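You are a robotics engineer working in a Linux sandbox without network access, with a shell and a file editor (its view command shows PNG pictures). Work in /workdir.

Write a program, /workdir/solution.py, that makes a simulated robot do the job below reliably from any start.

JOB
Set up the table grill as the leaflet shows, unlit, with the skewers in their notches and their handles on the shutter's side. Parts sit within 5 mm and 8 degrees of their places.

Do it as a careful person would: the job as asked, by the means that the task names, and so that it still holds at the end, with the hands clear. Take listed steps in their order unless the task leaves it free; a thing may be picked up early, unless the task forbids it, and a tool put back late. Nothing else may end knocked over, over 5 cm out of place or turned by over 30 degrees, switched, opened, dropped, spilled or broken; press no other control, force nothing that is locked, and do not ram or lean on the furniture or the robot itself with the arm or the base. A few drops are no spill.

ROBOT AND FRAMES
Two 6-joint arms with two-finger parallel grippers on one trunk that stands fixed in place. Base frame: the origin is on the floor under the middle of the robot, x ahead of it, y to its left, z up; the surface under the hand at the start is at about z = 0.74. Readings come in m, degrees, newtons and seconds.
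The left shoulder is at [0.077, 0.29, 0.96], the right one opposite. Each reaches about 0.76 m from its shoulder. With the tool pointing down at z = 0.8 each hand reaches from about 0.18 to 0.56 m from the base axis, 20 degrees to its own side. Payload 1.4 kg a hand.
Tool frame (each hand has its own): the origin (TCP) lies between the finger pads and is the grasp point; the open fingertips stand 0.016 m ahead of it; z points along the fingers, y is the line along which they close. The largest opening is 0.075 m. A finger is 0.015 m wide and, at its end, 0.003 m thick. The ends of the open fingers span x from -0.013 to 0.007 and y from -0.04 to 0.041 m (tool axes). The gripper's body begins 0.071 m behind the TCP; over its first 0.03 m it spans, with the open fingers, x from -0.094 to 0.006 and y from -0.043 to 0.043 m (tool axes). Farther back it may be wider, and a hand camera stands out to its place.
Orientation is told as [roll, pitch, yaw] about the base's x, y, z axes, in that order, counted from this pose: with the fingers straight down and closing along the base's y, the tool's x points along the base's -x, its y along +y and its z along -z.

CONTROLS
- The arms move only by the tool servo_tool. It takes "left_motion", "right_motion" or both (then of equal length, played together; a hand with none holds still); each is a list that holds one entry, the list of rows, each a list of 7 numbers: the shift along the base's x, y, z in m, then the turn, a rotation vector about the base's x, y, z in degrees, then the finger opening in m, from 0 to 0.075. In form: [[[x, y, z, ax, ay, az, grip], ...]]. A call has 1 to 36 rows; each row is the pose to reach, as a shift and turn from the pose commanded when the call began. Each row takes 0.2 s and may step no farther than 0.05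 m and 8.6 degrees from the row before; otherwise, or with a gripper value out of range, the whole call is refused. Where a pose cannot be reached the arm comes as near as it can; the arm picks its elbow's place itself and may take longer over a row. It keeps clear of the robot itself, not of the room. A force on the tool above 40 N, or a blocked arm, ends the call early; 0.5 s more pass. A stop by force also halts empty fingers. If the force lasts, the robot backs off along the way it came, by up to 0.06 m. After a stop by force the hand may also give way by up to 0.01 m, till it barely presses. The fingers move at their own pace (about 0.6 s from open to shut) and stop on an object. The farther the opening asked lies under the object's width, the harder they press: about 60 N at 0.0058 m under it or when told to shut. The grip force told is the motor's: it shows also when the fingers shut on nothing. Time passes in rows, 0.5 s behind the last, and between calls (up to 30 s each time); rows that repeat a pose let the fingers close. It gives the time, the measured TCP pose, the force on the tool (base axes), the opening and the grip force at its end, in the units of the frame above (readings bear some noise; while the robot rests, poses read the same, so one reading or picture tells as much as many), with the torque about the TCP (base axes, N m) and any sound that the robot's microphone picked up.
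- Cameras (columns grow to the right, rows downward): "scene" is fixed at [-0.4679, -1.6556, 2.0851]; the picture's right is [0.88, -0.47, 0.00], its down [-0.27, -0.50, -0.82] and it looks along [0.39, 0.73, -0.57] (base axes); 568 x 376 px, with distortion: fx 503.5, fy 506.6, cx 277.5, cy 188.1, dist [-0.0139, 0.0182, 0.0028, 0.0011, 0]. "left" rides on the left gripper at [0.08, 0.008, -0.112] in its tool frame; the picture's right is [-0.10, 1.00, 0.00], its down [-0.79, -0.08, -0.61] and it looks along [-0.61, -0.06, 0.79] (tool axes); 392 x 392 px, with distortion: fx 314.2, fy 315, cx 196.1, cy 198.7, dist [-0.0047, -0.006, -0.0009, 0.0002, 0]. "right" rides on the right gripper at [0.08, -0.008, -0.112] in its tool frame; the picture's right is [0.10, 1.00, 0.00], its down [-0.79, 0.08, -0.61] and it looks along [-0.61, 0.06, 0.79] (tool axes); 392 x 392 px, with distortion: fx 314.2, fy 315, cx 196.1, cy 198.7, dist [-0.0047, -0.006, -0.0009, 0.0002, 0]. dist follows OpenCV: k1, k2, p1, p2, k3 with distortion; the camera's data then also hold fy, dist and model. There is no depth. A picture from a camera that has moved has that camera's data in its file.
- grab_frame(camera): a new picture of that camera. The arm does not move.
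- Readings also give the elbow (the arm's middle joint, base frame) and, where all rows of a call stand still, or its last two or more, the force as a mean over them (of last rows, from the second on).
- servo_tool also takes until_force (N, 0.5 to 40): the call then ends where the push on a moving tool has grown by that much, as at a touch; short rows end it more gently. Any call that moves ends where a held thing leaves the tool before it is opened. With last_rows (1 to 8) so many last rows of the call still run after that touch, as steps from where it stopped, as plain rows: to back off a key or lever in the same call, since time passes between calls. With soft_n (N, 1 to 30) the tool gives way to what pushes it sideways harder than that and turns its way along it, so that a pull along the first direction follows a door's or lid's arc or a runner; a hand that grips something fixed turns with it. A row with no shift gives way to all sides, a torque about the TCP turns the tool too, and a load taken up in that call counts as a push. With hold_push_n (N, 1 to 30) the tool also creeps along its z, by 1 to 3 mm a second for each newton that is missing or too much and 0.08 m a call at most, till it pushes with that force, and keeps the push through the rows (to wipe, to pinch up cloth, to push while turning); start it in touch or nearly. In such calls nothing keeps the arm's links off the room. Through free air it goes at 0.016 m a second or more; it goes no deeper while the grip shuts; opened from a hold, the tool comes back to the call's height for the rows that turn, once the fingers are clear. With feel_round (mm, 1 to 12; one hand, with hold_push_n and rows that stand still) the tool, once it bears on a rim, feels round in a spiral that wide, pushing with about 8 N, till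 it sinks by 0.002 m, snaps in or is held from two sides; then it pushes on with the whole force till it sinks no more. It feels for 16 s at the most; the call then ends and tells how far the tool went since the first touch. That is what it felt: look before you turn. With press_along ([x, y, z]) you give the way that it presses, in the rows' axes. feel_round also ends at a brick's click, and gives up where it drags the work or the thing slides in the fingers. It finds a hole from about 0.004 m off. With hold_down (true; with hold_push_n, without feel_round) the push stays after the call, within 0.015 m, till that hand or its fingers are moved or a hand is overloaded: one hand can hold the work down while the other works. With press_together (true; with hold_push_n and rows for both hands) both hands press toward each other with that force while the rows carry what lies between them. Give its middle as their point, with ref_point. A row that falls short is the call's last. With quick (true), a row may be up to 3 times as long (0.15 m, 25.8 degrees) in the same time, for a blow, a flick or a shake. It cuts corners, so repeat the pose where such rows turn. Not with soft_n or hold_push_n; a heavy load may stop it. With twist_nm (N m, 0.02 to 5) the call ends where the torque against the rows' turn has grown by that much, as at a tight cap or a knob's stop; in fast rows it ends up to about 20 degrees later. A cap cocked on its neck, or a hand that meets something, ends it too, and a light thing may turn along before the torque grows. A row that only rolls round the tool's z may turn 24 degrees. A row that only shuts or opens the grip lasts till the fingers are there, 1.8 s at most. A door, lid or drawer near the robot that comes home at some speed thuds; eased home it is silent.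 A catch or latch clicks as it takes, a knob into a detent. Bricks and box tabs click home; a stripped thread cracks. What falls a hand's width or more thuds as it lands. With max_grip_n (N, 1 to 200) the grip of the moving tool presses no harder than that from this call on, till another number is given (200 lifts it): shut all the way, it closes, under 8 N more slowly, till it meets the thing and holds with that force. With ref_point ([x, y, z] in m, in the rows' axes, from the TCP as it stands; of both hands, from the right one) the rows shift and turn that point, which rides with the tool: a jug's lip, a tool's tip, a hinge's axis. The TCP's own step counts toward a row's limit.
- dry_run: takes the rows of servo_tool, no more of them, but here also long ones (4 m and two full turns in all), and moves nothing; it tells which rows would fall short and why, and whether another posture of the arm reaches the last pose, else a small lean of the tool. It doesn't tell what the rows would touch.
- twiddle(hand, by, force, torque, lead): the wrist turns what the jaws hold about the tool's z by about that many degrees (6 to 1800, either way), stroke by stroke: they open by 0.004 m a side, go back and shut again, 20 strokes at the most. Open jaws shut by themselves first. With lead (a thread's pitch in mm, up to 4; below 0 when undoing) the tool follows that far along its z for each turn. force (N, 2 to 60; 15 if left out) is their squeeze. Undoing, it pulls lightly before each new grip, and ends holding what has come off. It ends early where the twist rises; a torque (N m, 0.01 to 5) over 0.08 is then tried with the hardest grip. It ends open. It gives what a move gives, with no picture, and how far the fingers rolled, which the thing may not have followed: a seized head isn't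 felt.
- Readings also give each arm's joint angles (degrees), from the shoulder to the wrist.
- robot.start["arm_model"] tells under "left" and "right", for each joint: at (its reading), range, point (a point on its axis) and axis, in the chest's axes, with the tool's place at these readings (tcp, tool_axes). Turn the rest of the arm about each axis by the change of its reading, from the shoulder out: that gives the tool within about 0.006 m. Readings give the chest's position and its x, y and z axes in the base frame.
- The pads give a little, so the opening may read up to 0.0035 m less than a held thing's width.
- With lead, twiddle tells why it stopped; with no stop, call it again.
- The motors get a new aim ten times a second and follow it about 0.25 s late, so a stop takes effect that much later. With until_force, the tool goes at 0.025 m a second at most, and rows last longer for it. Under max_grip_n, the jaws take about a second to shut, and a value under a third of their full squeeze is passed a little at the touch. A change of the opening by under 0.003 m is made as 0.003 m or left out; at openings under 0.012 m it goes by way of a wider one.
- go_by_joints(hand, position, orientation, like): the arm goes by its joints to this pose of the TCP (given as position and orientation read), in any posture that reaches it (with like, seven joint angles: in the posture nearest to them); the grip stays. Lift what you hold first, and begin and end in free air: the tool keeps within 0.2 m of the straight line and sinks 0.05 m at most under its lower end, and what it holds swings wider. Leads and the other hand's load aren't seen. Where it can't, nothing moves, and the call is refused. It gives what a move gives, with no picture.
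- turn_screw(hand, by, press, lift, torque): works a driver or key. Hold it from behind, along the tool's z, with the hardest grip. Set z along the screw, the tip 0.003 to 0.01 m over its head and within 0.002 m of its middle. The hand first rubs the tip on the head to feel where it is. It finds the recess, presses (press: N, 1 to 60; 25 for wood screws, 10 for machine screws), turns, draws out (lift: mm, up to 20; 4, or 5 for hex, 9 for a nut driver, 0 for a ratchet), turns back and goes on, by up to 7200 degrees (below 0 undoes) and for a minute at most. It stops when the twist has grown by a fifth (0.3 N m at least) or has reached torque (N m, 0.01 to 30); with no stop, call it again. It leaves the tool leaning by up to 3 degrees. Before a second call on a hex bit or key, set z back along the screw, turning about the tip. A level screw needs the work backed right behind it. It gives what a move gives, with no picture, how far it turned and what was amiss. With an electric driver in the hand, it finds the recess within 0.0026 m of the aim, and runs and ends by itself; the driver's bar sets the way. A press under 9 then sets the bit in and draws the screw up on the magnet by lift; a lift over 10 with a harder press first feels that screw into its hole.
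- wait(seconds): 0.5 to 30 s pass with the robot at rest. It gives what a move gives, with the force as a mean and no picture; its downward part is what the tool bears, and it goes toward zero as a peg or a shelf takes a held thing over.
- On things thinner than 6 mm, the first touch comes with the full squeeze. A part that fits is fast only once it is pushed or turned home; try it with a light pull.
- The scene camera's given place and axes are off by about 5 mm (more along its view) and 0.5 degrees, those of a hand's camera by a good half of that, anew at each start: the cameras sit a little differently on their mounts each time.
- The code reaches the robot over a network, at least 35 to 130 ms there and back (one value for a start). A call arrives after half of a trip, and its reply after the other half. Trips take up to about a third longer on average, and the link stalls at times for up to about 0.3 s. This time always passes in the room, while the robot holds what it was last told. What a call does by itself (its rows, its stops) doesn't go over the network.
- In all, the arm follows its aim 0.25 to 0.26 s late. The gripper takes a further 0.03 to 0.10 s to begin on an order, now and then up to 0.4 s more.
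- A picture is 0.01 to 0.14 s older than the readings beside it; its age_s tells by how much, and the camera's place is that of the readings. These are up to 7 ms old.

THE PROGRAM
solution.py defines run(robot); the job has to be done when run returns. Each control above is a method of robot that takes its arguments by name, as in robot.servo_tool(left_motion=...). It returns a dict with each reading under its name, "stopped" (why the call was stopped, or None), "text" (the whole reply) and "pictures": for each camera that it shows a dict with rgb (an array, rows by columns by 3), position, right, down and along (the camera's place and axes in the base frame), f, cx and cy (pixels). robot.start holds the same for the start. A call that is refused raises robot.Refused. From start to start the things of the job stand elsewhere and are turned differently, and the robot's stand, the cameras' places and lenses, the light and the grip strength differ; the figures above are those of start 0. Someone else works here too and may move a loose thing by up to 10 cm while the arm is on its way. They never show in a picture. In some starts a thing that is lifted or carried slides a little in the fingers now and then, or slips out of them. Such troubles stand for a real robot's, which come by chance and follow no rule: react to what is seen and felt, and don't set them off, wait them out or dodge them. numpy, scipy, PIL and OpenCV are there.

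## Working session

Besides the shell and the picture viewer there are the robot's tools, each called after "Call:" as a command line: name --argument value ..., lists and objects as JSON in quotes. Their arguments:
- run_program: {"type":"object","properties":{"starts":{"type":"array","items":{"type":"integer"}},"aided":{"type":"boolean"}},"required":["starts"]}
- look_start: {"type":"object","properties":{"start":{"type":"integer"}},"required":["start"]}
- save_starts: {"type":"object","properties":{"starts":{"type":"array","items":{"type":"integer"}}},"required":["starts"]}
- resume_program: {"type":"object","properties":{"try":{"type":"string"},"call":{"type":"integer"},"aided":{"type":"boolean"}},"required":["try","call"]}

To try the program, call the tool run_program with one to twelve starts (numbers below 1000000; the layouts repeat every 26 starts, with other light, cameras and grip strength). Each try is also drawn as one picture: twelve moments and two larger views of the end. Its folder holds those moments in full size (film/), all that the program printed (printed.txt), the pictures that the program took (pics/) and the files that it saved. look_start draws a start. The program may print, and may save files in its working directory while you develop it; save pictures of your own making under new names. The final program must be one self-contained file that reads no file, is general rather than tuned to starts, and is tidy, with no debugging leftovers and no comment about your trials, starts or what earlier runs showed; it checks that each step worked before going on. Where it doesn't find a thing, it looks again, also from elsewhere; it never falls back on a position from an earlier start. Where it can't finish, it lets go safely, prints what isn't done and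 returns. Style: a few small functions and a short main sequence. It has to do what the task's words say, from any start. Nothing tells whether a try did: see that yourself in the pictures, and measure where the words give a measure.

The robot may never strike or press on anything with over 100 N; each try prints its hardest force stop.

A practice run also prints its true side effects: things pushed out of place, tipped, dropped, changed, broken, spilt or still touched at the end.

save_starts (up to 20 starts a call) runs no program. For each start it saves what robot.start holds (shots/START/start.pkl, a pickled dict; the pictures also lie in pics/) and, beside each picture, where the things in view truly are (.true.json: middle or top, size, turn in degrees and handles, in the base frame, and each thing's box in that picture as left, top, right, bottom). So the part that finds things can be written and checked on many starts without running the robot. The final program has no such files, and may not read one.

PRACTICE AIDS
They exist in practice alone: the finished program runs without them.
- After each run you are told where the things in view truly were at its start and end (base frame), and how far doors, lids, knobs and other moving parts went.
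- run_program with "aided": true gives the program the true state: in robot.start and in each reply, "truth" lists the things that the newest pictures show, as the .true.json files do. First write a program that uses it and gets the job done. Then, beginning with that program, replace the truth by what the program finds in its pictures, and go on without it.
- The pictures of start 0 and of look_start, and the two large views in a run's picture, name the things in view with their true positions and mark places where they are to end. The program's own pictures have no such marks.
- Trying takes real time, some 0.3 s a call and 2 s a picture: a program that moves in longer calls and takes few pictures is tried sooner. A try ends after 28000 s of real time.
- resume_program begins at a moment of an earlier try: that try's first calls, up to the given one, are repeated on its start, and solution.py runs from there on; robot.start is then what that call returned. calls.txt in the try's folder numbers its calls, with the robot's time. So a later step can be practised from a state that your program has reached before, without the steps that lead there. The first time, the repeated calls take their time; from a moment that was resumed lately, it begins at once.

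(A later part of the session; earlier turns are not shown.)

```bash
cd /workdir && wc -l src/*.py && cat build.py && cat src/i_slide.py
```

```text
   306 src/a_geo.py
   210 src/b_see.py
   219 src/c_arm.py
    91 src/d_plan.py
   102 src/e_find.py
   207 src/f_bench.py
   151 src/g_grip.py
   334 src/h_hand.py
   239 src/i_slide.py
   110 src/j_main.py
  1969 total
import glob,sys
src=''.join(open(f).read() for f in sorted(glob.glob('/workdir/src/[a-y]_*.py')))
open('/workdir/core.py','w').write(src)
if len(sys.argv)>1:
    open('/workdir/solution.py','w').write(src+''.join('\n\n'+open(f).read() for f in sys.argv[1:] if f!='final'))


# ---------------------------------------------------------------- making room by sliding the grill

# Where the grill's walls may be pinched: along the front and at the ends.
PINCHES = shift(*np.array([(-80, 0, 80, -122, 122), (-58, -58, -58, 0, 0), [91] * 5]) * MM) @ turn(Z, np.r_[0, 0, 0, 90, 90] * DEG)
PINCH_OPENING = 32 * MM
FOOTING = 90 * MM  # how far from its middle the grill's weight rests, which tells how it turns as it is dragged


def hardship(bench, part, pose=None, grill=None, limit=35):
    """How hard a part will be to take when its turn comes, if need be with it or the grill at another pose."""
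    trial, gone = copy(bench), list(GRIPS)[:None if part.kind in SKEWERS else list(GRIPS).index(part.kind) + 1]
    trial.things = [thing for thing in bench.things if thing.kind not in gone and not thing.carrier]
    trial.grill = bench.grill if grill is None else SimpleNamespace(pose=grill)
    picks = [pick_stop(trial, arm, part, part.pose if pose is None else pose) for arm in bench.arms]
    return np.clip(cheapest([[(pick,)] for pick in picks], limit)[0], 5, limit)


@lru_cache(maxsize=None)
def front_row():
    """For each place in the front row of charcoal, the tool's poses over it that keep off the walls, seen from the grill."""
    (spots, holds, _, costs, _), grill = grips('charcoal'), shift(z=TABLE)
    poses = [shift(z=11 * MM) @ place @ (spots @ holds)[costs < 3] for _, place in STEPS[6:8]]
    return [tools[hand_room(grill @ tools, 29 * MM, [(SHAPES['grill'], grill)]) > 0] for tools in poses]


def strain(bench, grill):
    """A cost that grows with every bit by which the grill, at this pose, is too far off for laying the front row."""
    nearer = shift(x=-np.arange(24)[:, None] * 4 * MM) @ grill
    return 2 * sum(np.all([arm.slack(nearer @ tools) < 5 * DEG for arm in bench.arms], (0, 2)).sum() for tools in front_row())


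def in_the_way(bench, thing, path):
    return thing.carrier is not bench.grill and elbow_room(bench.grill.shape, path[1:], [(thing.shape, thing.pose)]).min() < 6 * MM


def slides(bench):
    """The slides that meet nothing but charcoal and end near the grill's site: each an arm, its grasp, and the grill's path."""
    others = [thing for thing in bench.things if thing.kind != 'charcoal']
    flip, tilt = combinations((0, np.pi), np.array((0, 10, 20, 30, 40)) * DEG)
    for pinch, heading, length in itertools.product(PINCHES, np.linspace(0, -np.pi, 7), (0.022, 0.038)):
        x, y = length * np.cos(heading), length * np.sin(heading)
        move = np.array([x, y, 0, 0, 0, (pinch[X, 3] * y - pinch[Y, 3] * x) / FOOTING ** 2])
        path = bench.grill.pose @ twist(np.linspace(0 * move, move, 5))
        total = untwist(inv(bench.site) @ path[-1])
        if norm(total[:2]) > 0.043 or abs(total[5]) > 22 * DEG or any(in_the_way(bench, thing, path) for thing in others):
            continue
        for arm, grasp in itertools.product(bench.arms, pinch @ turn(Z, flip) @ turn(Y, -tilt) @ DOWN @ shift(*-PAD)):
            way = path[0] @ grasp @ shift(z=-np.array([0, 0.02, BACK]))
            if arm.slack(np.vstack([way, path @ grasp])).min() > 4 * DEG and hand_room(
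                    way, PINCH_OPENING, bench.obstacles(arm)).min() > 4 * MM:
                yield arm, grasp, path
                break


def slide(bench, arm, grasp, path):
    grill, lag = bench.grill, np.zeros(3)
    arm.set_grip(PINCH_OPENING)
    bench.go(arm, arm.joints_for(grill.pose @ grasp @ shift(z=-BACK)))
    if not bench.check_grill(arm.look()) or max(arm.move(grill.pose @ grasp @ shift(z=-back)) for back in (0.015, 0)) > 8 * MM:
        raise Trouble('the fingers did not get round the wall of the grill')
    arm.set_grip(0, max_grip_n=200)
    start = (grill.pose @ grasp - arm.pose)[:3, 3]
    for _ in range(7):
        arm.move(shift(*lag - start) @ path[-1] @ grasp, pace=0.15, touch=True)
        short = ((path[-1] @ grasp - arm.pose)[:3, 3] - start) * (1, 1, 0)
        lag += short * min(1, 0.011 / norm(short))
        log('  slide short', short * 1000, arm.force)
        if norm(short) < 3 * MM or norm(arm.force[:2]) > 27:
            break
    grill.put(shift(*-short) @ path[-1], LYING * (1, 1, 0.3, 0.3, 0.3, 1))
    arm.move(arm.pose)
    arm.set_grip(PINCH_OPENING)
    arm.move(arm.pose @ shift(z=-BACK))
    bench.find_grill()


def set_aside(bench, part, path):
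    """Carries a part out of the grill's path."""
    def plan():
        picks = [pick_stop(bench, arm, part, part.pose) for arm in bench.arms]
        return cheapest([[(pick, place_stop(bench, pick.arm, part, spot))] for pick in picks for spot in spots[:8]])[1:]
    spots = free_spots(bench, part, 100)
    spots = spots[elbow_room(part.shape, spots, [(bench.grill.shape, pose) for pose in path]) > 0.028]
    pick, end, _ = pick_up(bench, plan)
    put(bench, pick.arm, end.pose[None])


def make_room(bench, parts):
    """Slides the grill a little if it bars the way to some of the parts or stands too far off; tells whether it did."""
    def total(parts, path):
        blocking = [thing for thing in bench.things if thing.kind == 'charcoal' and in_the_way(bench, thing, path)]
        return (sum(hardship(bench, part, grill=path[-1]) for part in parts if part not in blocking)
                + sum(hardship(bench, part) + 1 for part in blocking) + strain(bench, path[-1]))
    stay = np.array([bench.grill.pose] * 2)
    parts = [part for part in parts if box_distance(apply(inv(stay[0]), part.middle[None]), bench.grill.shape.bounds[None]) < 0.13]
    barred = [part for part in parts if hardship(bench, part) > hardship(bench, part, grill=shift(x=9)) + 6]
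    log('barred', len(barred), 'strain', strain(bench, stay[0]))
    if barred or strain(bench, stay[0]) > 8:
        for arm, grasp, path in sorted(slides(bench), key=lambda choice: total(barred, choice[2]))[:3]:
            log('  after', s6(inv(stay[0]) @ path[-1]), total(parts, path), total(parts, stay), strain(bench, path[-1]))
            if total(parts, path) < total(parts, stay) - 5:
                for thing in bench.things:
                    if in_the_way(bench, thing, path):
                        set_aside(bench, thing, path)
                slide(bench, arm, grasp, path)
                return True


# ---------------------------------------------------------------- raking in what lies out of reach

RUN_UP = 22 * MM
Pushes = namedtuple('Pushes', 'kind ends strokes poses costs')


def apart(shape, poses, goals):
    """How far a part's ends are, at each of the poses, from where they are at the nearest goal."""
    ends = np.outer((-0.35, 0.35), shape.size * (1, 0, 0))
    return norm(apply(poses, ends)[:, None] - apply(goals, ends), axis=-1).mean(-1).min(-1, initial=1)


def easy_poses(bench, part):
    """The nearest poses to which a part can slide and in which it is easy to take."""
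    spots, holds, widths, costs, _ = grips(part.kind)
    (x, y, yaw), plain = RNG.uniform(-1, 1, (3, 500000)), (costs < 5) & (holds[:, X, Z] > 0.5)
    poses, rows = shift(0.1 * x - 0.05, 0.33 * y ** 3) @ part.pose @ turn(Z, yaw * np.pi / 2), RNG.choice(np.flatnonzero(plain), len(x))
    tools, obstacles = shift(z=5 * MM) @ poses @ (spots @ holds)[rows], bench.obstacles(bench.arms[0], part)
    good = np.flatnonzero(np.max([arm.slack(tools) for arm in bench.arms], 0) > 2 * DEG)
    for share in np.linspace(1, 0.2, 9):
        middles = part.middle + share * (poses[good] - part.pose)[:, None, :3, 3] + (0, 0, MM)
        good = good[clearance(middles, 0.0, obstacles) > 11 * MM]
    poses = np.vstack([poses[some[(elbow_room(part.shape, poses[some], obstacles) > -MM) & (
        hand_room(tools[some], widths[rows[some]] + 8 * MM, obstacles) > 2 * MM)]] for some in np.array_split(good, 20)])
    poses = poses[np.argsort(apart(part.shape, poses, part.pose[None]))[:80]]
    poses = np.array(list(itertools.islice((pose for pose in poses if hardship(bench, part, pose, limit=5.5) < 5.5), 8)))
    return poses if part.kind in SKEWERS else np.vstack([poses, poses @ turn(Z, np.pi)])


def pushes(bench, part, goals):
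    """The pushes that do most to make a part easy to take: where each ends, its way, the part's pose then, and a cost.

    Flat parts are pushed by their handles. At the swirl's distance from the middle, a push turns as much as it shifts.
    """
    body, height, swirl = (part.shape.bounds, 7 * MM, 22 * MM) if part.kind in ROUND else (part.shape.boxes[1], 14 * MM, 45 * MM)
    (low, high), side = body[X], body[Y, 1]
    spots = [(low, 0, 0), (high, 0, np.pi)] + [(x, sign * side, -sign * np.pi / 2) for sign in (-1, 1)
                                               for x in np.array((-30, -16, -7, 0, 7, 16, 30)) * MM if abs(x) < 0.8 * high]
    spot, slant, length = combinations(range(len(spots)), (-0.4, 0, 0.4), (0.015, 0.03, 0.05))
    x, y, heading = np.array(spots)[spot].T + np.outer((0, 0, 1), slant)
    ways, lever = np.c_[np.cos(heading), np.sin(heading), 0 * x], x * np.sin(heading) - y * np.cos(heading)
    travel = length / (1 + (lever / swirl) ** 2)
    poses = part.pose @ twist(np.c_[ways * travel[:, None], 0 * x, 0 * x, travel * lever / swirl ** 2])
    gains = (apart(part.shape, part.pose[None], goals) - apart(part.shape, poses, goals)) * (1 - abs(slant) / 2)
    gains *= (spot > 1) | (length < 0.02)  # pushed end on for long, a part swerves
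    gains *= elbow_room(part.shape, poses, bench.obstacles(bench.arms[0], part)) > -3 * MM
    best = np.argsort(-gains)[:min(np.sum(gains > 0), 24)]
    ends = apply(part.pose, np.c_[x, y, 0 * x + height] + ways * length[:, None])
    strokes = ways @ part.pose[:3, :3].T * (length + RUN_UP)[:, None]
    return Pushes(part.kind, ends[best], strokes[best], poses[best], 3 * np.log(gains.max() / gains[best]))


def rake_stop(bench, arm, stick, choice):
    """Ways to make one of the pushes with an end of the stick, which is a rail or a skewer."""
    (low, high), edge = stick.shape.bounds[X], stick.shape.boxes[0, Z, 0]
    tips = np.array([shift(-high, 0, -edge), turn(Z, np.pi) @ shift(-low, 0, -edge)])
    which, above, swing, slope, roll, tip = combinations(
        np.arange(len(choice.ends)), (0, 6), range(-90, 91, 15), (12, 25, 42, 60), range(-50, 51, 25), (0, 1))
    ends, backs = choice.ends[which] + np.outer(above, (0, 0, MM)), -choice.strokes[which]
    heading = np.arctan2(*(ends - arm.foot.base[:3, 3])[:, 1::-1].T) + swing * DEG
    poses = shift(*ends.T) @ turn(Z, heading) @ turn(Y, slope * DEG) @ turn(X, roll * DEG) @ tips[tip]
    good = RNG.permutation(len(poses))[:15000]
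    for share in (1, 0.5, 0):
        obstacles = [(shape, pose) for shape, pose in bench.obstacles(arm, stick) if share == 1 or shape is not SHAPES[choice.kind]]
        good = good[elbow_room(stick.shape, shift(*share * backs[good].T) @ poses[good], obstacles) > 4 * MM]
    costs = choice.costs[which] + (roll / 35) ** 2 + above / 3
    stop = load_stop(bench, arm, stick, poses[0], poses[good], backs[good], 0 * good, costs[good])
    stop.outcomes = choice.poses[which[good]]
    return stop


def rake(bench, part):
    """Draws a part to where it can be taken, if there is a way to: with a rail or, once they bear skewers, a skewer."""
    def plan():
        picks = [pick_stop(bench, arm, stick, stick.pose) for stick in sticks for arm in bench.arms]
        return cheapest([[(pick, ends[pick.arm])] for pick in picks])[1:]
    kinds = SKEWERS if any(thing.carrier for thing in bench.things if thing.kind in SKEWERS) else ['rail']
    sticks = [thing for thing in bench.things if thing.kind in kinds and thing is not part]
    try:
        goals = easy_poses(bench, part)
        log("RAKE goals", *map(s6, goals[:8:3]))
        ends = {arm: rake_stop(bench, arm, sticks[0], pushes(bench, part, goals)) for arm in bench.arms}
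        plan()
    except SETBACKS:
        log('RAKE impossible')
        return
    pick, end, grip = pick_up(bench, plan)
    log('RAKE', part.kind, s6(part.pose), pick.arm.side, pick.least[grip], end.least[grip], s6(inv(pick.part.pose) @ pick.arm.pose))
    for _ in range(12):
        stroke(bench, pick.arm, part, goals)
        if hardship(bench, part, limit=8) < 8:
            break
    empty_hands(bench)


def stroke(bench, arm, part, goals):
    """One push with the rake, and a look at where the part has got to."""
    def plan():
        _, (stop,), _ = cheapest([[(rake_stop(bench, arm, arm.held, choice),)]])
        tool, back, _ = stop.best(0)
        return shift(*back) @ tool, tool, stop.outcomes[stop.costs[0].argmin()]
    choice, over = pushes(bench, part, goals), shift(z=0.04)
    bench.go(arm, arm.joints_for(over @ plan()[0]))
    look_with_load(bench, arm.look())
    start, end, outcome = plan()
    bench.go(arm, arm.joints_for(over @ start))
    for pose in (shift(z=0.01) @ start, start, start):
        arm.move(pose)
    arm.move(end, pace=0.15)
    log('  pushed', (end - start)[:3, 3] * 1000, 'to', s6(outcome), 'rail', arm.held.pose[:3, X] * 100)
    arm.move(over @ shift(*0.2 * (start - end)[:3, 3]) @ end)
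    follow(bench, arm, part, outcome)


def follow(bench, arm, part, outcome):
    """Finds where a push has left a part."""
    spots = np.vstack(apply(np.array([part.pose, outcome]), RNG.choice(part.shape.skin, 50)))
    spots += RNG.normal(size=spots.shape) * (0.015, 0.015, 0)
    for _ in range(4):
        shot = bench.best_look(arm, viewpoints(spots, 0.2, 0.48), lambda tools: np.mean(
            in_sight(arm, tools, spots, bench.screens()) ** 0.3, 1))
        if shot and bench.check_grill(shot):
            screens = bench.screens() + [(arm.held.shape.cores, arm.held.pose)]
            for _, pose, _ in detect([shot], outcome, [part.kind] * 3, screens, (-0.15, 0.15, -0.15, 0.15)):
                part.put(pose, LYING)
                shown = np.mean(in_sight(arm, arm.pose[None], apply(pose, part.shape.skin), bench.screens()) > 0)
                if norm((pose - outcome)[:3, 3]) < 0.05 and shown > 0.45 and bench.locate(shot, part, 0.7):
                    return
    raise Trouble('the %s was lost from sight' % part.kind)
```

```bash
cd /workdir && cat src/h_hand.py src/j_main.py
```

```text
# ---------------------------------------------------------------- taking and placing

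# The leaflet's steps: each part's kind and its place, seen from the grill.
STEPS = ([('shutter', shift(0, -70.2 * MM, 16.6 * MM)), ('pan', shift(0, 0, 20.5 * MM))]
         + [('grate', shift(x * MM, 0, 46 * MM)) for x in (-57.5, 57.5)]
         + [('charcoal', shift(x * MM, y * MM, 51.3 * MM)) for y in (23.5, -23.5) for x in (-56, 56)]
         + [('rail', shift(0, y * MM, 86.6 * MM)) for y in (43, -43)]
         + [(kind, shift(x * MM, 0.7 * MM, 95.6 * MM) @ turn(Z, 90 * DEG)) for kind, x in zip(3 * SKEWERS, range(-88, 89, 44))])
# How a part is fed into its guides, one corner first: the height of their mouth and how deep the corner dips; then,
# along x and y, the part's slant, how far it first keeps off the low side, and how far it is then pressed towards it.
GUIDES = {
    'shutter': (45, 4, (8, 0), (3, 0), (3.5, 0)),
    'pan': (46, 6, (3, 8), (4, 4), (6, 6)),
    'grate': (100, 6, (0, 7), (0, 4), (0, 5)),
    'rail': (100, 3.5, (0, 14), (0, 3.5), (0, 6.5)),
}
ASTRAY = six(4, 4), six(10, 10)  # how far a part may lie from where it was put
TUMBLED = six((7, 7, 6), (0, 10, 15))  # the same for charcoal that may lie on top of something
SQUEEZE = {'chicken': 10, 'leek': 10, 'charcoal': 30}  # newtons; the other parts bear the full grip


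def free_spots(bench, part, count):
    """Places in easy reach where a part may be set down for a new grip: on the table or, the pan, across the grill."""
    x, y, yaw = RNG.uniform((*WORK_PLACE[::2], -np.pi), (*WORK_PLACE[1::2], np.pi), (4000, 3)).T
    spots = bench.site @ shift(x, y) @ turn(Z, yaw)
    reach = np.min([norm(spots[:, :2, 3] - arm.foot.base[:2, 3], axis=1) for arm in bench.arms], 0)
    spots = spots[(reach < 0.54) & (spots[:, X, 3] > 0.26)]
    room = elbow_room(part.shape, spots, bench.obstacles(bench.arms[0], part))
    room *= apply(inv(bench.site) @ spots, part.shape.foot)[..., Y].min(1) > WORK_PLACE[2] + 0.03
    order = np.argsort(-room.clip(0, 0.022), kind='stable')
    rim = bench.grill.pose @ shift(np.array((-0.06, 0, 0.06)), 0, 0.1) @ turn(Z, 90 * DEG)
    return np.vstack([rim[:3 * (part.kind == 'pan')], spots[order[room[order] > 0.01]]])[:count]


def plan_carry(bench, parts, place):
    """The first carry of the best way to get one of the parts to the place, and the grip for it."""
    ends = {arm: place_stop(bench, arm, parts[0], place) for arm in bench.arms}
    picks = [pick_stop(bench, arm, part, part.pose) for part in parts for arm in bench.arms]
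    plans = [[(pick, ends[pick.arm])] for pick in picks]
    if cheapest(plans, 7)[0] > 7 and parts[0].kind != 'shutter':
        _, (easiest,), _ = cheapest([[(pick,)] for pick in picks])
        for spot in free_spots(bench, easiest.part, 12):
            firsts = [(pick, place_stop(bench, pick.arm, pick.part, spot)) for pick in picks if pick.part is easiest.part]
            seconds = [(pick_stop(bench, arm, easiest.part, spot), ends[arm]) for arm in bench.arms]
            plans += itertools.product(firsts, seconds)
    return cheapest(plans)[1:]


def lifted(tool, pose):
    """The tool's pose once it has lifted a part at this pose clear of the table or of the grill."""
    return shift(z=0.04 if pose[Z, 3] < TABLE + 0.01 else max(TABLE + 0.115 - pose[Z, 3], 0.04)) @ tool


def find_again(bench, shot, part, doubt=1 / 8):
    """Finds a part near where it was, unless the shot cannot show it. The shutter is told best by its holder."""
    was, thing = part.middle, part.carrier or part
    if len(bench.sight(shot, part).points) < 20:
        found = bench.check_grill(shot)
    elif thing is bench.grill:
        found = bench.check_grill(shot) and (part.kind == 'charcoal' or bench.locate(shot, part))
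    else:
        BELIEF.widen(thing.slots, doubt * lying(thing.pose))
        found = bench.locate(shot, thing, 0.6, [3 * lying(thing.pose)]) and (thing is part or bench.locate(shot, part))
    if not found or norm(part.middle - was) > 0.02:
        raise Trouble('the %s is not where it was' % part.kind)


def reach_for(bench, pick, grip):
    """Brings the open hand before a part and looks closely; tells whether there is still room for the grip."""
    arm, part, doubt = pick.arm, pick.part, 1 / 2
    tool, _, opening = pick.best(grip)
    way = inv(pick.pose) @ tool @ shift(z=-np.array([0, 0.01, 0.025, BACK]))
    planned = hand_room(part.pose @ way, opening, bench.obstacles(arm)).min()
    if in_sight(arm, part.pose @ way[-1:], part.middle[None], [(bench.grill.shape.cores, bench.grill.pose)]) < 1.1:
        find_again(bench, bench.look_at(arm, part), part, doubt)
        doubt = 1 / 8
    arm.set_grip(opening)
    bench.go(arm, arm.joints_for(part.pose @ way[-1]))
    shot = arm.look()
    find_again(bench, shot, part, doubt)
    for other in bench.things:
        if other is not part and other.carrier is None and other.kind != 'leaflet' and hand_room(
                tool[None], opening, [(other.shape, other.pose)])[0] < 0.015 and len(bench.sight(shot, other).points) > 50:
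            bench.locate(shot, other, 0.7, [lying(other.pose)])
    room = hand_room(part.pose @ way, opening, bench.obstacles(arm)).min()
    return room > min(planned - 0.5 * MM, 3.5 * MM) and arm.slack(part.pose @ way).min() > -DEG


def take(bench, pick, grip, squeeze):
    """Grips the part before the hand, unless its width shows that it has rolled on its side."""
    arm, part, grasp = pick.arm, pick.part, inv(pick.pose) @ pick.best(grip)[0]
    spot, hold, width, *_ = (table[grip] for table in grips(part.kind))
    bench.failed_grips.append(part.pose @ grasp)
    for back in (0.025, 0.019, 0.008):
        if arm.move(part.pose @ grasp @ shift(z=-back)) > 8 * MM:
            raise Trouble('something is in the way to the %s' % part.kind)
        if back > 0.02:
            find_again(bench, arm.look(), part)
    if arm.move(part.pose @ grasp) > 5 * MM:
        raise Trouble('the fingers did not get round the %s' % part.kind)
    pose, opening = turn(Y, untwist(inv(arm.pose) @ part.pose @ grasp)[3 + Y]) @ inv(hold), arm.grip
    pose[:3, 3] = (inv(arm.pose) @ part.pose @ spot)[:3, 3] * (1, 0, 1)
    arm.set_grip(0, max_grip_n=squeeze or SQUEEZE.get(part.kind, 200))
    if part.kind in SKEWERS and not part.carrier and 16 * MM < arm.width < 22 * MM < 0.85 * width:
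        arm.set_grip(opening)
        arm.move(arm.pose @ shift(z=-BACK))
        pose = shift(z=3.5 * MM) @ part.pose @ part.shape.rolled(90 * DEG)
        part.put(pose, lying(pose))
        return False
    if not 0.9 * width - 4 * MM < arm.width < width + 6 * MM:
        raise Trouble('the %s was not gripped well' % part.kind)
    arm.held, part.origin = part, part.pose
    part.put(pose @ inv(spot), six(0.3, 0.5) if part.kind in GUIDES else six(0.6, 1.5), arm)
    BELIEF.widen(part.slots, sliding(part, 1.5, 1.2))
    return True


def seize(bench, plan, squeeze=None):
    """Grips a part as planned, and plans again if a close look calls for it; returns the carry's stops and its grip."""
    for _ in range(4):
        (pick, end), grip = plan()
        if reach_for(bench, pick, grip) and take(bench, pick, grip, squeeze):
            return pick, end, grip
    raise Trouble('no room to grip the %s' % pick.part.kind)


def pick_up(bench, plan):
    """Grips a part and lifts it; at full stretch the lift leans towards the arm's foot."""
    pick, end, grip = seize(bench, plan)
    arm, origin = pick.arm, pick.part.origin
    up = lifted(arm.pose, origin)
    inward = unit((arm.foot.base - up)[:2, 3]) * (origin[Z, 3] < TABLE + 0.01 and arm.slack(up) < 5 * DEG)
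    arm.move(shift(*12 * MM * inward) @ up)
    bench.failed_grips.pop()
    return pick, end, grip


def sliding(part, millimetres, degrees):
    """The doubt about a held part that may slide and swivel between the pads; a round one may also roll and slew.

    Its distance from the camera gets little of it: the camera can hardly tell that.
    """
    across, depth = part.base[Y, :3] ** 2, (SIGHT_LINE @ part.base[:3, :3]) ** 2
    return six((1.1 - across - depth) * millimetres, np.maximum(across, 0.5 * (part.kind in ROUND)) * degrees)


def look_with_load(bench, shot):
    """Finds how the held part lies between the pads, and where the grill is."""
    part = shot.arm.held
    bench.locate(shot, part, 0.5, [sliding(part, 3.5, 4), sliding(part, 7, 12)])
    if not bench.check_grill(shot):
        raise Trouble('the grill is not where it was')


def entry(part, release, sides, share):
    """The poses that feed a part into its guides, low towards the sides and with a share of its full slant."""
    mouth, dip, slant, off, press = (np.array(measure) * MM for measure in GUIDES[part.kind])
    up = np.r_[np.where(slant, share * sides * np.tan(slant / MM * DEG), release[:2, Z]), 1]
    slanted = release @ twist(np.r_[0, 0, 0, np.cross((0, 0, 1), up @ release[:3, :3])])
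    slanted = shift(-0.1 * release[X, 3], 0, mouth - dip - apply(slanted, part.shape.foot)[:, Z].min()) @ slanted
    level = shift(-0.1 * release[X, 3], 0, max(mouth - dip - 2 * MM - apply(release, part.shape.foot)[:, Z].max(), 0)) @ release
    off, press = np.multiply((-off, press), min(share, 1) * sides)
    return np.array([shift(*off, dip + 5 * MM) @ slanted, shift(*off) @ slanted, shift(*press) @ slanted, shift(*press) @ level])


def way_in(bench, arm, release):
    """The poses of the held part, seen from the grill, from just over its place to within its guides, if it has any."""
    part = arm.held
    if part.kind not in GUIDES or norm(release[:2, 3]) > 0.08 or release[Z, 3] > (GUIDES[part.kind][0] + 20) * MM:
        return [shift(z=5 * MM) @ release]

    def cost(choice):
        tools = bench.grill.pose @ entry(part, release, *choice) @ inv(part.pose) @ arm.pose
        room, slack = hand_room(tools, arm.width, bench.obstacles(arm)).min(), arm.slack(tools).min()
        return max(4 - room / MM, 0) ** 2 + 2 * max(2 - slack / DEG, 0) ** 2 + 12 * abs(choice[1] - 1) + RNG.uniform()
    choices = itertools.product(np.array([(1, 1), (1, -1), (-1, 1), (-1, -1)]), (1, 0.6, 0.2, 1.4, 1.8))
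    choice = min(choices, key=cost)
    log('  entry', choice)
    return entry(part, release, *choice)


def lower(bench, arm, release, rise):
    """Takes the held part down to a pose seen from the grill; tells whether it got there."""
    def aim(pose):
        return bench.grill.pose @ pose @ inv(arm.held.pose) @ arm.pose

    def miss(pose):
        return apply(inv(bench.grill.pose) @ arm.held.pose, arm.held.shape.foot) - apply(pose, arm.held.shape.foot)
    (first, *inside), way = way_in(bench, arm, release), rise @ bench.grill.pose[:3, :3] / rise[Z]
    bench.go(arm, arm.joints_for(aim(shift(*way * max(release[Z, 3] + rise[Z] - first[Z, 3], 0.025)) @ first)))
    arm.move(aim(shift(*way * 0.018) @ first))
    look_with_load(bench, arm.look())
    for height in (7 * MM, 0):
        if arm.move(aim(shift(*way * height) @ first)) > 8 * MM:
            return False
    if inside:
        arm.move(*map(aim, inside), pace=0.08, touch=True)
        log('  inside', miss(inside[-1]).mean(0) * 1000, 'top %.1f' % (miss(inside[-1])[:, Z].max() * 1000))
        if miss(inside[-1])[:, Z].mean() > 6 * MM:
            return False
    for pose in shift(z=np.arange(0, (inside or [first])[-1][Z, 3] - release[Z, 3] + 1e-6, 0.018)[::-1]) @ release:
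        arm.move(aim(pose), pace=0.25, touch=True)
        if miss(pose)[:, Z].mean() > 6 * MM:
            return False
    BELIEF.widen(arm.held.slots, sliding(arm.held, 0.3, 2 * (arm.held.kind in SKEWERS)))
    look_with_load(bench, arm.look())
    log('  bottom', arm.held.kind, miss(release).mean(0) * 1000, 'top %.1f' % (miss(release)[:, Z].max() * 1000))
    for _ in range(3):
        off = miss(release).mean(0) * (1, arm.held.kind not in GUIDES, 0)
        if arm.held.kind in ('rail', *ROUND) and 1.2 * MM < norm(off) < 6 * MM > miss(release)[:, Z].max():
            arm.aim = None
            arm.move(shift(*bench.grill.pose[:3, :3] @ -off) @ arm.pose)
            log('  nudged', miss(release).mean(0) * 1000)
    leeway = 5 if inside else 2.5 if arm.held.kind in ROUND and arm.held.middle[Z] > TABLE + 0.05 else 10
    return miss(release)[:, Z].max() < 6 * MM and norm(miss(release).mean(0)[:2]) < leeway * MM


def put(bench, arm, places, limit=NEVER):
    """Brings the held part to the handiest of the places, seen from the grill, and lets it go."""
    part = arm.held

    def plan():
        cost, (stop,), _ = cheapest([[(place_stop(bench, arm, part, place),)] for place in bench.grill.pose @ places])
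        if cost > limit:
            raise Trouble('the %s lies awkwardly in the hand' % part.kind)
        return stop.pose, *stop.best(0)
    for _ in range(4):
        place, tool, rise, opening = plan()
        on_table = place[Z, 3] < 5 * MM
        look_with_load(bench, arm.look() if on_table else bench.look_at(arm, bench.grill, near=shift(*rise) @ tool))
        place, tool, rise, opening = plan()
        release = inv(bench.grill.pose) @ tool @ inv(arm.pose) @ part.pose
        log('  release', s6(inv(place) @ release), 'opening %.0f' % (opening * 1000))
        if lower(bench, arm, release, rise):
            return let_go(bench, arm, place @ turn(Z, np.pi * (release[X, :2] @ place[X, :2] < 0)), opening, rise)
        arm.move(shift(*rise * min((TABLE + 0.125 - part.pose[Z, 3]) / rise[Z], 1)) @ arm.pose)
    raise Trouble('the %s does not go into its place' % part.kind)


def shove(bench, part, place):
    """Moves a stick of charcoal that lies close to its place the rest of the way, barely raising it."""
    def plan():
        return cheapest([[(pick_stop(bench, arm, part, part.pose), pick_stop(bench, arm, part, bench.grill.pose @ place))]
                         for arm in bench.arms])[1:]
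    place = place @ turn(Z, np.pi * (part.base[X, X] < 0))
    pick, end, grip = seize(bench, plan, 15)
    arm, (_, rise, opening), up = pick.arm, pick.best(grip), shift(z=3 * MM)
    goal = bench.grill.pose @ place @ inv(part.pose) @ arm.pose
    arm.move(up @ arm.pose, up @ goal, goal, pace=0.1)
    for _ in range(3):
        log('  shoved', (arm.pose - goal)[:3, 3] * 1000)
        if norm((arm.pose - goal)[:2, 3]) > MM:
            arm.move(goal)
    bench.failed_grips.pop()
    let_go(bench, arm, place, opening, rise)


def let_go(bench, arm, place, opening, rise):
    part, arm.held = arm.held, None
    part.inspected = False
    if place[Z, 3] > 5 * MM:
        part.put(place, RESTING[part.kind], bench.grill)
    else:
        part.put(bench.grill.pose @ place, LYING)
    arm.set_grip(opening)
    arm.move(shift(*rise) @ arm.pose)
    arm.set_grip(OPEN if hand_room(arm.pose[None], OPEN, bench.obstacles(arm))[0] > 5 * MM else opening)
    if seated(part):
        inspect(bench, arm, part)


def inspect(bench, arm, part):
    """Finds where a part has come to rest in the grill, from more sides if that does not seem to be its place."""
    place, shots, sights = part.base, [], []
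    rolls = part.shape.rolled(np.array((-45, 45, 90)) * DEG) if part.kind in SKEWERS else ()
    leeways, method = ([TUMBLED] * (not seated(part)), fit_charcoal) if part.kind == 'charcoal' else (ASTRAY, fit)
    for _ in range(4):
        shots.append(bench.look_at(arm, part, unlike=shots))
        if bench.check_grill(shots[-1]):
            sights.append(bench.sight(shots[-1], part, bench.grill.pose @ place))
            move, left, share, _ = fit_with_leeway(sights, np.diag(RESTING[part.kind] ** 2), leeways, rolls, method)
            log('  inspect', part.kind, '%.2f' % share, s6(twist(move)))
            part.put(place @ twist(move), np.sqrt(np.diag(left)) + six(0.5, 0.3), bench.grill)
            if len(sights) > (part.kind in ROUND) and seated(part) and share > 0.85 - 0.1 * len(sights) or (
                    len(sights) >= 3 and share > 0.55):
                part.inspected = True
                return
    bench.things.remove(part)
    raise Trouble('the %s is not where it was put' % part.kind)


def likeliest_charcoal(bench, shots, level):
    """Of all the poses in which a stick of charcoal could rest in the grill, the one that the shots bear out best."""
    stick, spread = SimpleNamespace(shape=SHAPES['charcoal']), np.diag(RESTING['charcoal'] ** 2)
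    x, y, z, yaw = combinations(np.linspace(-0.096, 0.096, 9), (-0.024, 0, 0.024), (0, 0.02), np.arange(0, 180, 30) * DEG)
    poses = level @ shift(x, y, z) @ turn(Z, yaw)
    poses = poses[(abs(elbow_room(stick.shape, poses, bench.obstacles(bench.arms[0])) + 2 * MM) < 4 * MM)
                  & (abs(apply(inv(level) @ poses, stick.shape.foot)[..., :2]).max(1) < (0.125, 0.06)).all(1)]
    fits = [(*fit_charcoal([bench.sight(shot, stick, pose) for shot in shots], spread), pose) for pose in poses]
    move, _, share, pose = max(fits, key=lambda fit: fit[2])
    return [pose @ twist(move)] * (share > 0.55)


def search_grill(bench, kind, place):
    """Looks in the grill, at the height of its place, for a part that is missing from the table."""
    arm, level, shots = bench.nearest_arm(bench.grill), bench.grill.pose @ shift(z=place[Z, 3]), []
    screens = [(thing.shape.cores, thing.pose) for thing in [bench.grill, *bench.things] if bench.grill in (thing, thing.carrier)]
    for x in (-0.07, 0, 0.07):
        spots = apply(level, RNG.uniform((x - 0.04, -0.04, 0.012), (x + 0.04, 0.04, 0.012), (60, 3)))
        shot = bench.best_look(arm, viewpoints(spots, 0.16, 0.3), lambda tools: in_sight(arm, tools, spots, screens).mean(1))
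        if not (shot and bench.check_grill(shot)):
            raise Trouble('no clear view into the grill')
        shots.append(shot)
    if kind == 'charcoal':
        found = likeliest_charcoal(bench, shots, level)
    else:
        found = [pose for _, pose, _ in detect(shots, level, [kind], screens, (-0.13, 0.13, -0.07, 0.07))]
    log('SEARCH', kind, *map(s6, inv(bench.grill.pose) @ np.reshape(found, (-1, 4, 4))))
    for pose in found:
        bench.things.append(Thing(kind, inv(bench.grill.pose) @ pose, LYING, bench.grill))
        inspect(bench, arm, bench.things[-1])


def seated(part, places=STEPS):
    """Whether a part sits at one of the places that are meant for its kind."""
    if getattr(part.carrier, 'kind', None) != 'grill':
        return False
    poses = inv([place for kind, place in places if kind == part.kind]) @ inv(part.carrier.pose) @ part.pose
    along = poses[:, X, X] if part.kind in SKEWERS else abs(poses[:, X, X])
    askew, tilt = (4, 5) if part.kind in GUIDES else (6.5, 30 if part.kind == 'charcoal' else 20)
    off = norm(apply(poses, part.shape.middle[None])[:, 0] - part.shape.middle, axis=1)
    return np.any((off < min(3.8 + 0.3 * part.corrections, 5) * MM) & (along > np.cos(askew * DEG)) & (poses[:, Z, Z] > np.cos(tilt * DEG)))


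# ---------------------------------------------------------------- the job

def pending(bench):
    return [(kind, place) for kind, place in STEPS
            if not any(part.inspected and seated(part, [(kind, place)]) for part in bench.things if part.kind == kind)]


def bring_within_reach(bench, kind):
    """Eases the way to the parts while that is simple: the grill slides best empty, and a free rail rakes best."""
    loose = [thing for thing in bench.things if thing.kind in GRIPS and thing.kind != 'shutter' and not thing.carrier]
    for _ in range(3 * (sum(part.kind == 'rail' for part in loose) == 2)):
        if not make_room(bench, [part for part in loose if kind in ('shutter', part.kind)]):
            break
    wanted, limit = [part for part in loose if part.kind in (SKEWERS if kind == 'rail' else [kind])], 25 if kind in SKEWERS else 10
    far = [part for part in wanted if hardship(bench, part, limit=limit) == limit]
    for part in far if kind == 'rail' else far[:far == wanted]:
        rake(bench, part)


def advance(bench, steps):
    """Carries one part to the place of the first of these steps, or to where it can be gripped better."""
    kind, place = steps[0]
    parts = [part for part in bench.things if part.kind == kind and not seated(part)]
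    astray = [part for part in parts if part.carrier is bench.grill]
    if not parts:
        raise Trouble('no %s was found' % kind)
    if not astray:
        bring_within_reach(bench, kind)
        if len(pending(bench)) > len(steps):
            return  # the rake came out of the grill, and goes back first
    for part in astray:
        part.corrections += 1
        if kind == 'charcoal' and apart(part.shape, part.pose[None], bench.grill.pose @ place @ turn(Z, np.array((0, np.pi)))) < 0.018:
            return shove(bench, part, place)
    pick, end, grip = pick_up(bench, lambda: plan_carry(bench, astray or parts, bench.grill.pose @ place))
    put(bench, pick.arm, end.pose[None], end.least[grip] + 9)
    log('PLACED', kind, s6(inv(bench.grill.pose @ end.pose) @ pick.part.pose), seated(pick.part))


def back_off(bench):
    """Takes the hands up and out of whatever they have met, and notes what has slipped out of them."""
    for arm in bench.arms:
        if arm.held:
            arm.note(arm.robot.wait(seconds=1.5))
            if arm.width < 2.5 * MM:
                bench.things.remove(arm.held)
                bench.dropped.add(arm.held.kind)
                arm.held = None
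        if arm.grip == 0 and not arm.held:
            arm.set_grip(arm.width + 8 * MM)
        if arm.pose[Z, 3] < TABLE + 0.13:
            arm.move(lifted(arm.pose, arm.held.pose) if arm.held else arm.pose @ shift(z=-0.04))


def empty_hands(bench):
    for arm in bench.arms:
        if arm.held:
            put(bench, arm, inv(bench.grill.pose) @ np.vstack([free_spots(bench, arm.held, 60), arm.held.origin[None]]))
        if hand_room(arm.pose[None], OPEN, bench.obstacles(arm))[0] < 5 * MM:
            bench.go(arm, PARKED)
        arm.set_grip(OPEN)


def take_stock(bench):
    """Frees the hands and finds everything afresh."""
    back_off(bench)
    bench.find_grill()
    empty_hands(bench)
    for part in [part for part in bench.things if part.carrier is bench.grill and not (part.inspected and seated(part))]:
        with suppress(Trouble):
            inspect(bench, bench.nearest_arm(part), part)
    bench.find_things()
    for kind, place in pending(bench)[:1]:
        if sum(thing.kind == kind for thing in bench.things) < KIT.count(kind):
            search_grill(bench, kind, place)


def finish(bench):
    """Lets go of everything and takes the hands clear."""
    with suppress(*SETBACKS):
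        back_off(bench)
        empty_hands(bench)
    for arm in sorted(bench.arms, key=lambda arm: -norm(arm.joints - PARKED)):
        with suppress(*SETBACKS):
            if arm.held:
                bench.go(arm, arm.joints_for(shift(z=0.04) @ arm.held.origin @ inv(arm.held.pose) @ arm.pose))
                arm.send(np.eye(4), shift(z=np.arange(-1, -11, -1) * 5 * MM), until_force=15)
        with suppress(*SETBACKS):
            arm.held = None
            arm.set_grip(max(arm.grip, arm.width + 8 * MM))
            bench.go(arm, PARKED)


def run(robot):
    bench, tries, in_doubt = Bench(robot), Counter(), True
    while (steps := pending(bench)) and tries[len(steps)] < 16:
        tries[len(steps)] += 1
        try:
            if in_doubt:
                take_stock(bench)
            else:
                advance(bench, steps)
            in_doubt = False
        except SETBACKS as trouble:
            print('Setback:', trouble)
            in_doubt = True
    finish(bench)
    print('Not in place: ' + ', '.join(kind for kind, _ in pending(bench)) if pending(bench) else 'The grill is set up.')
```

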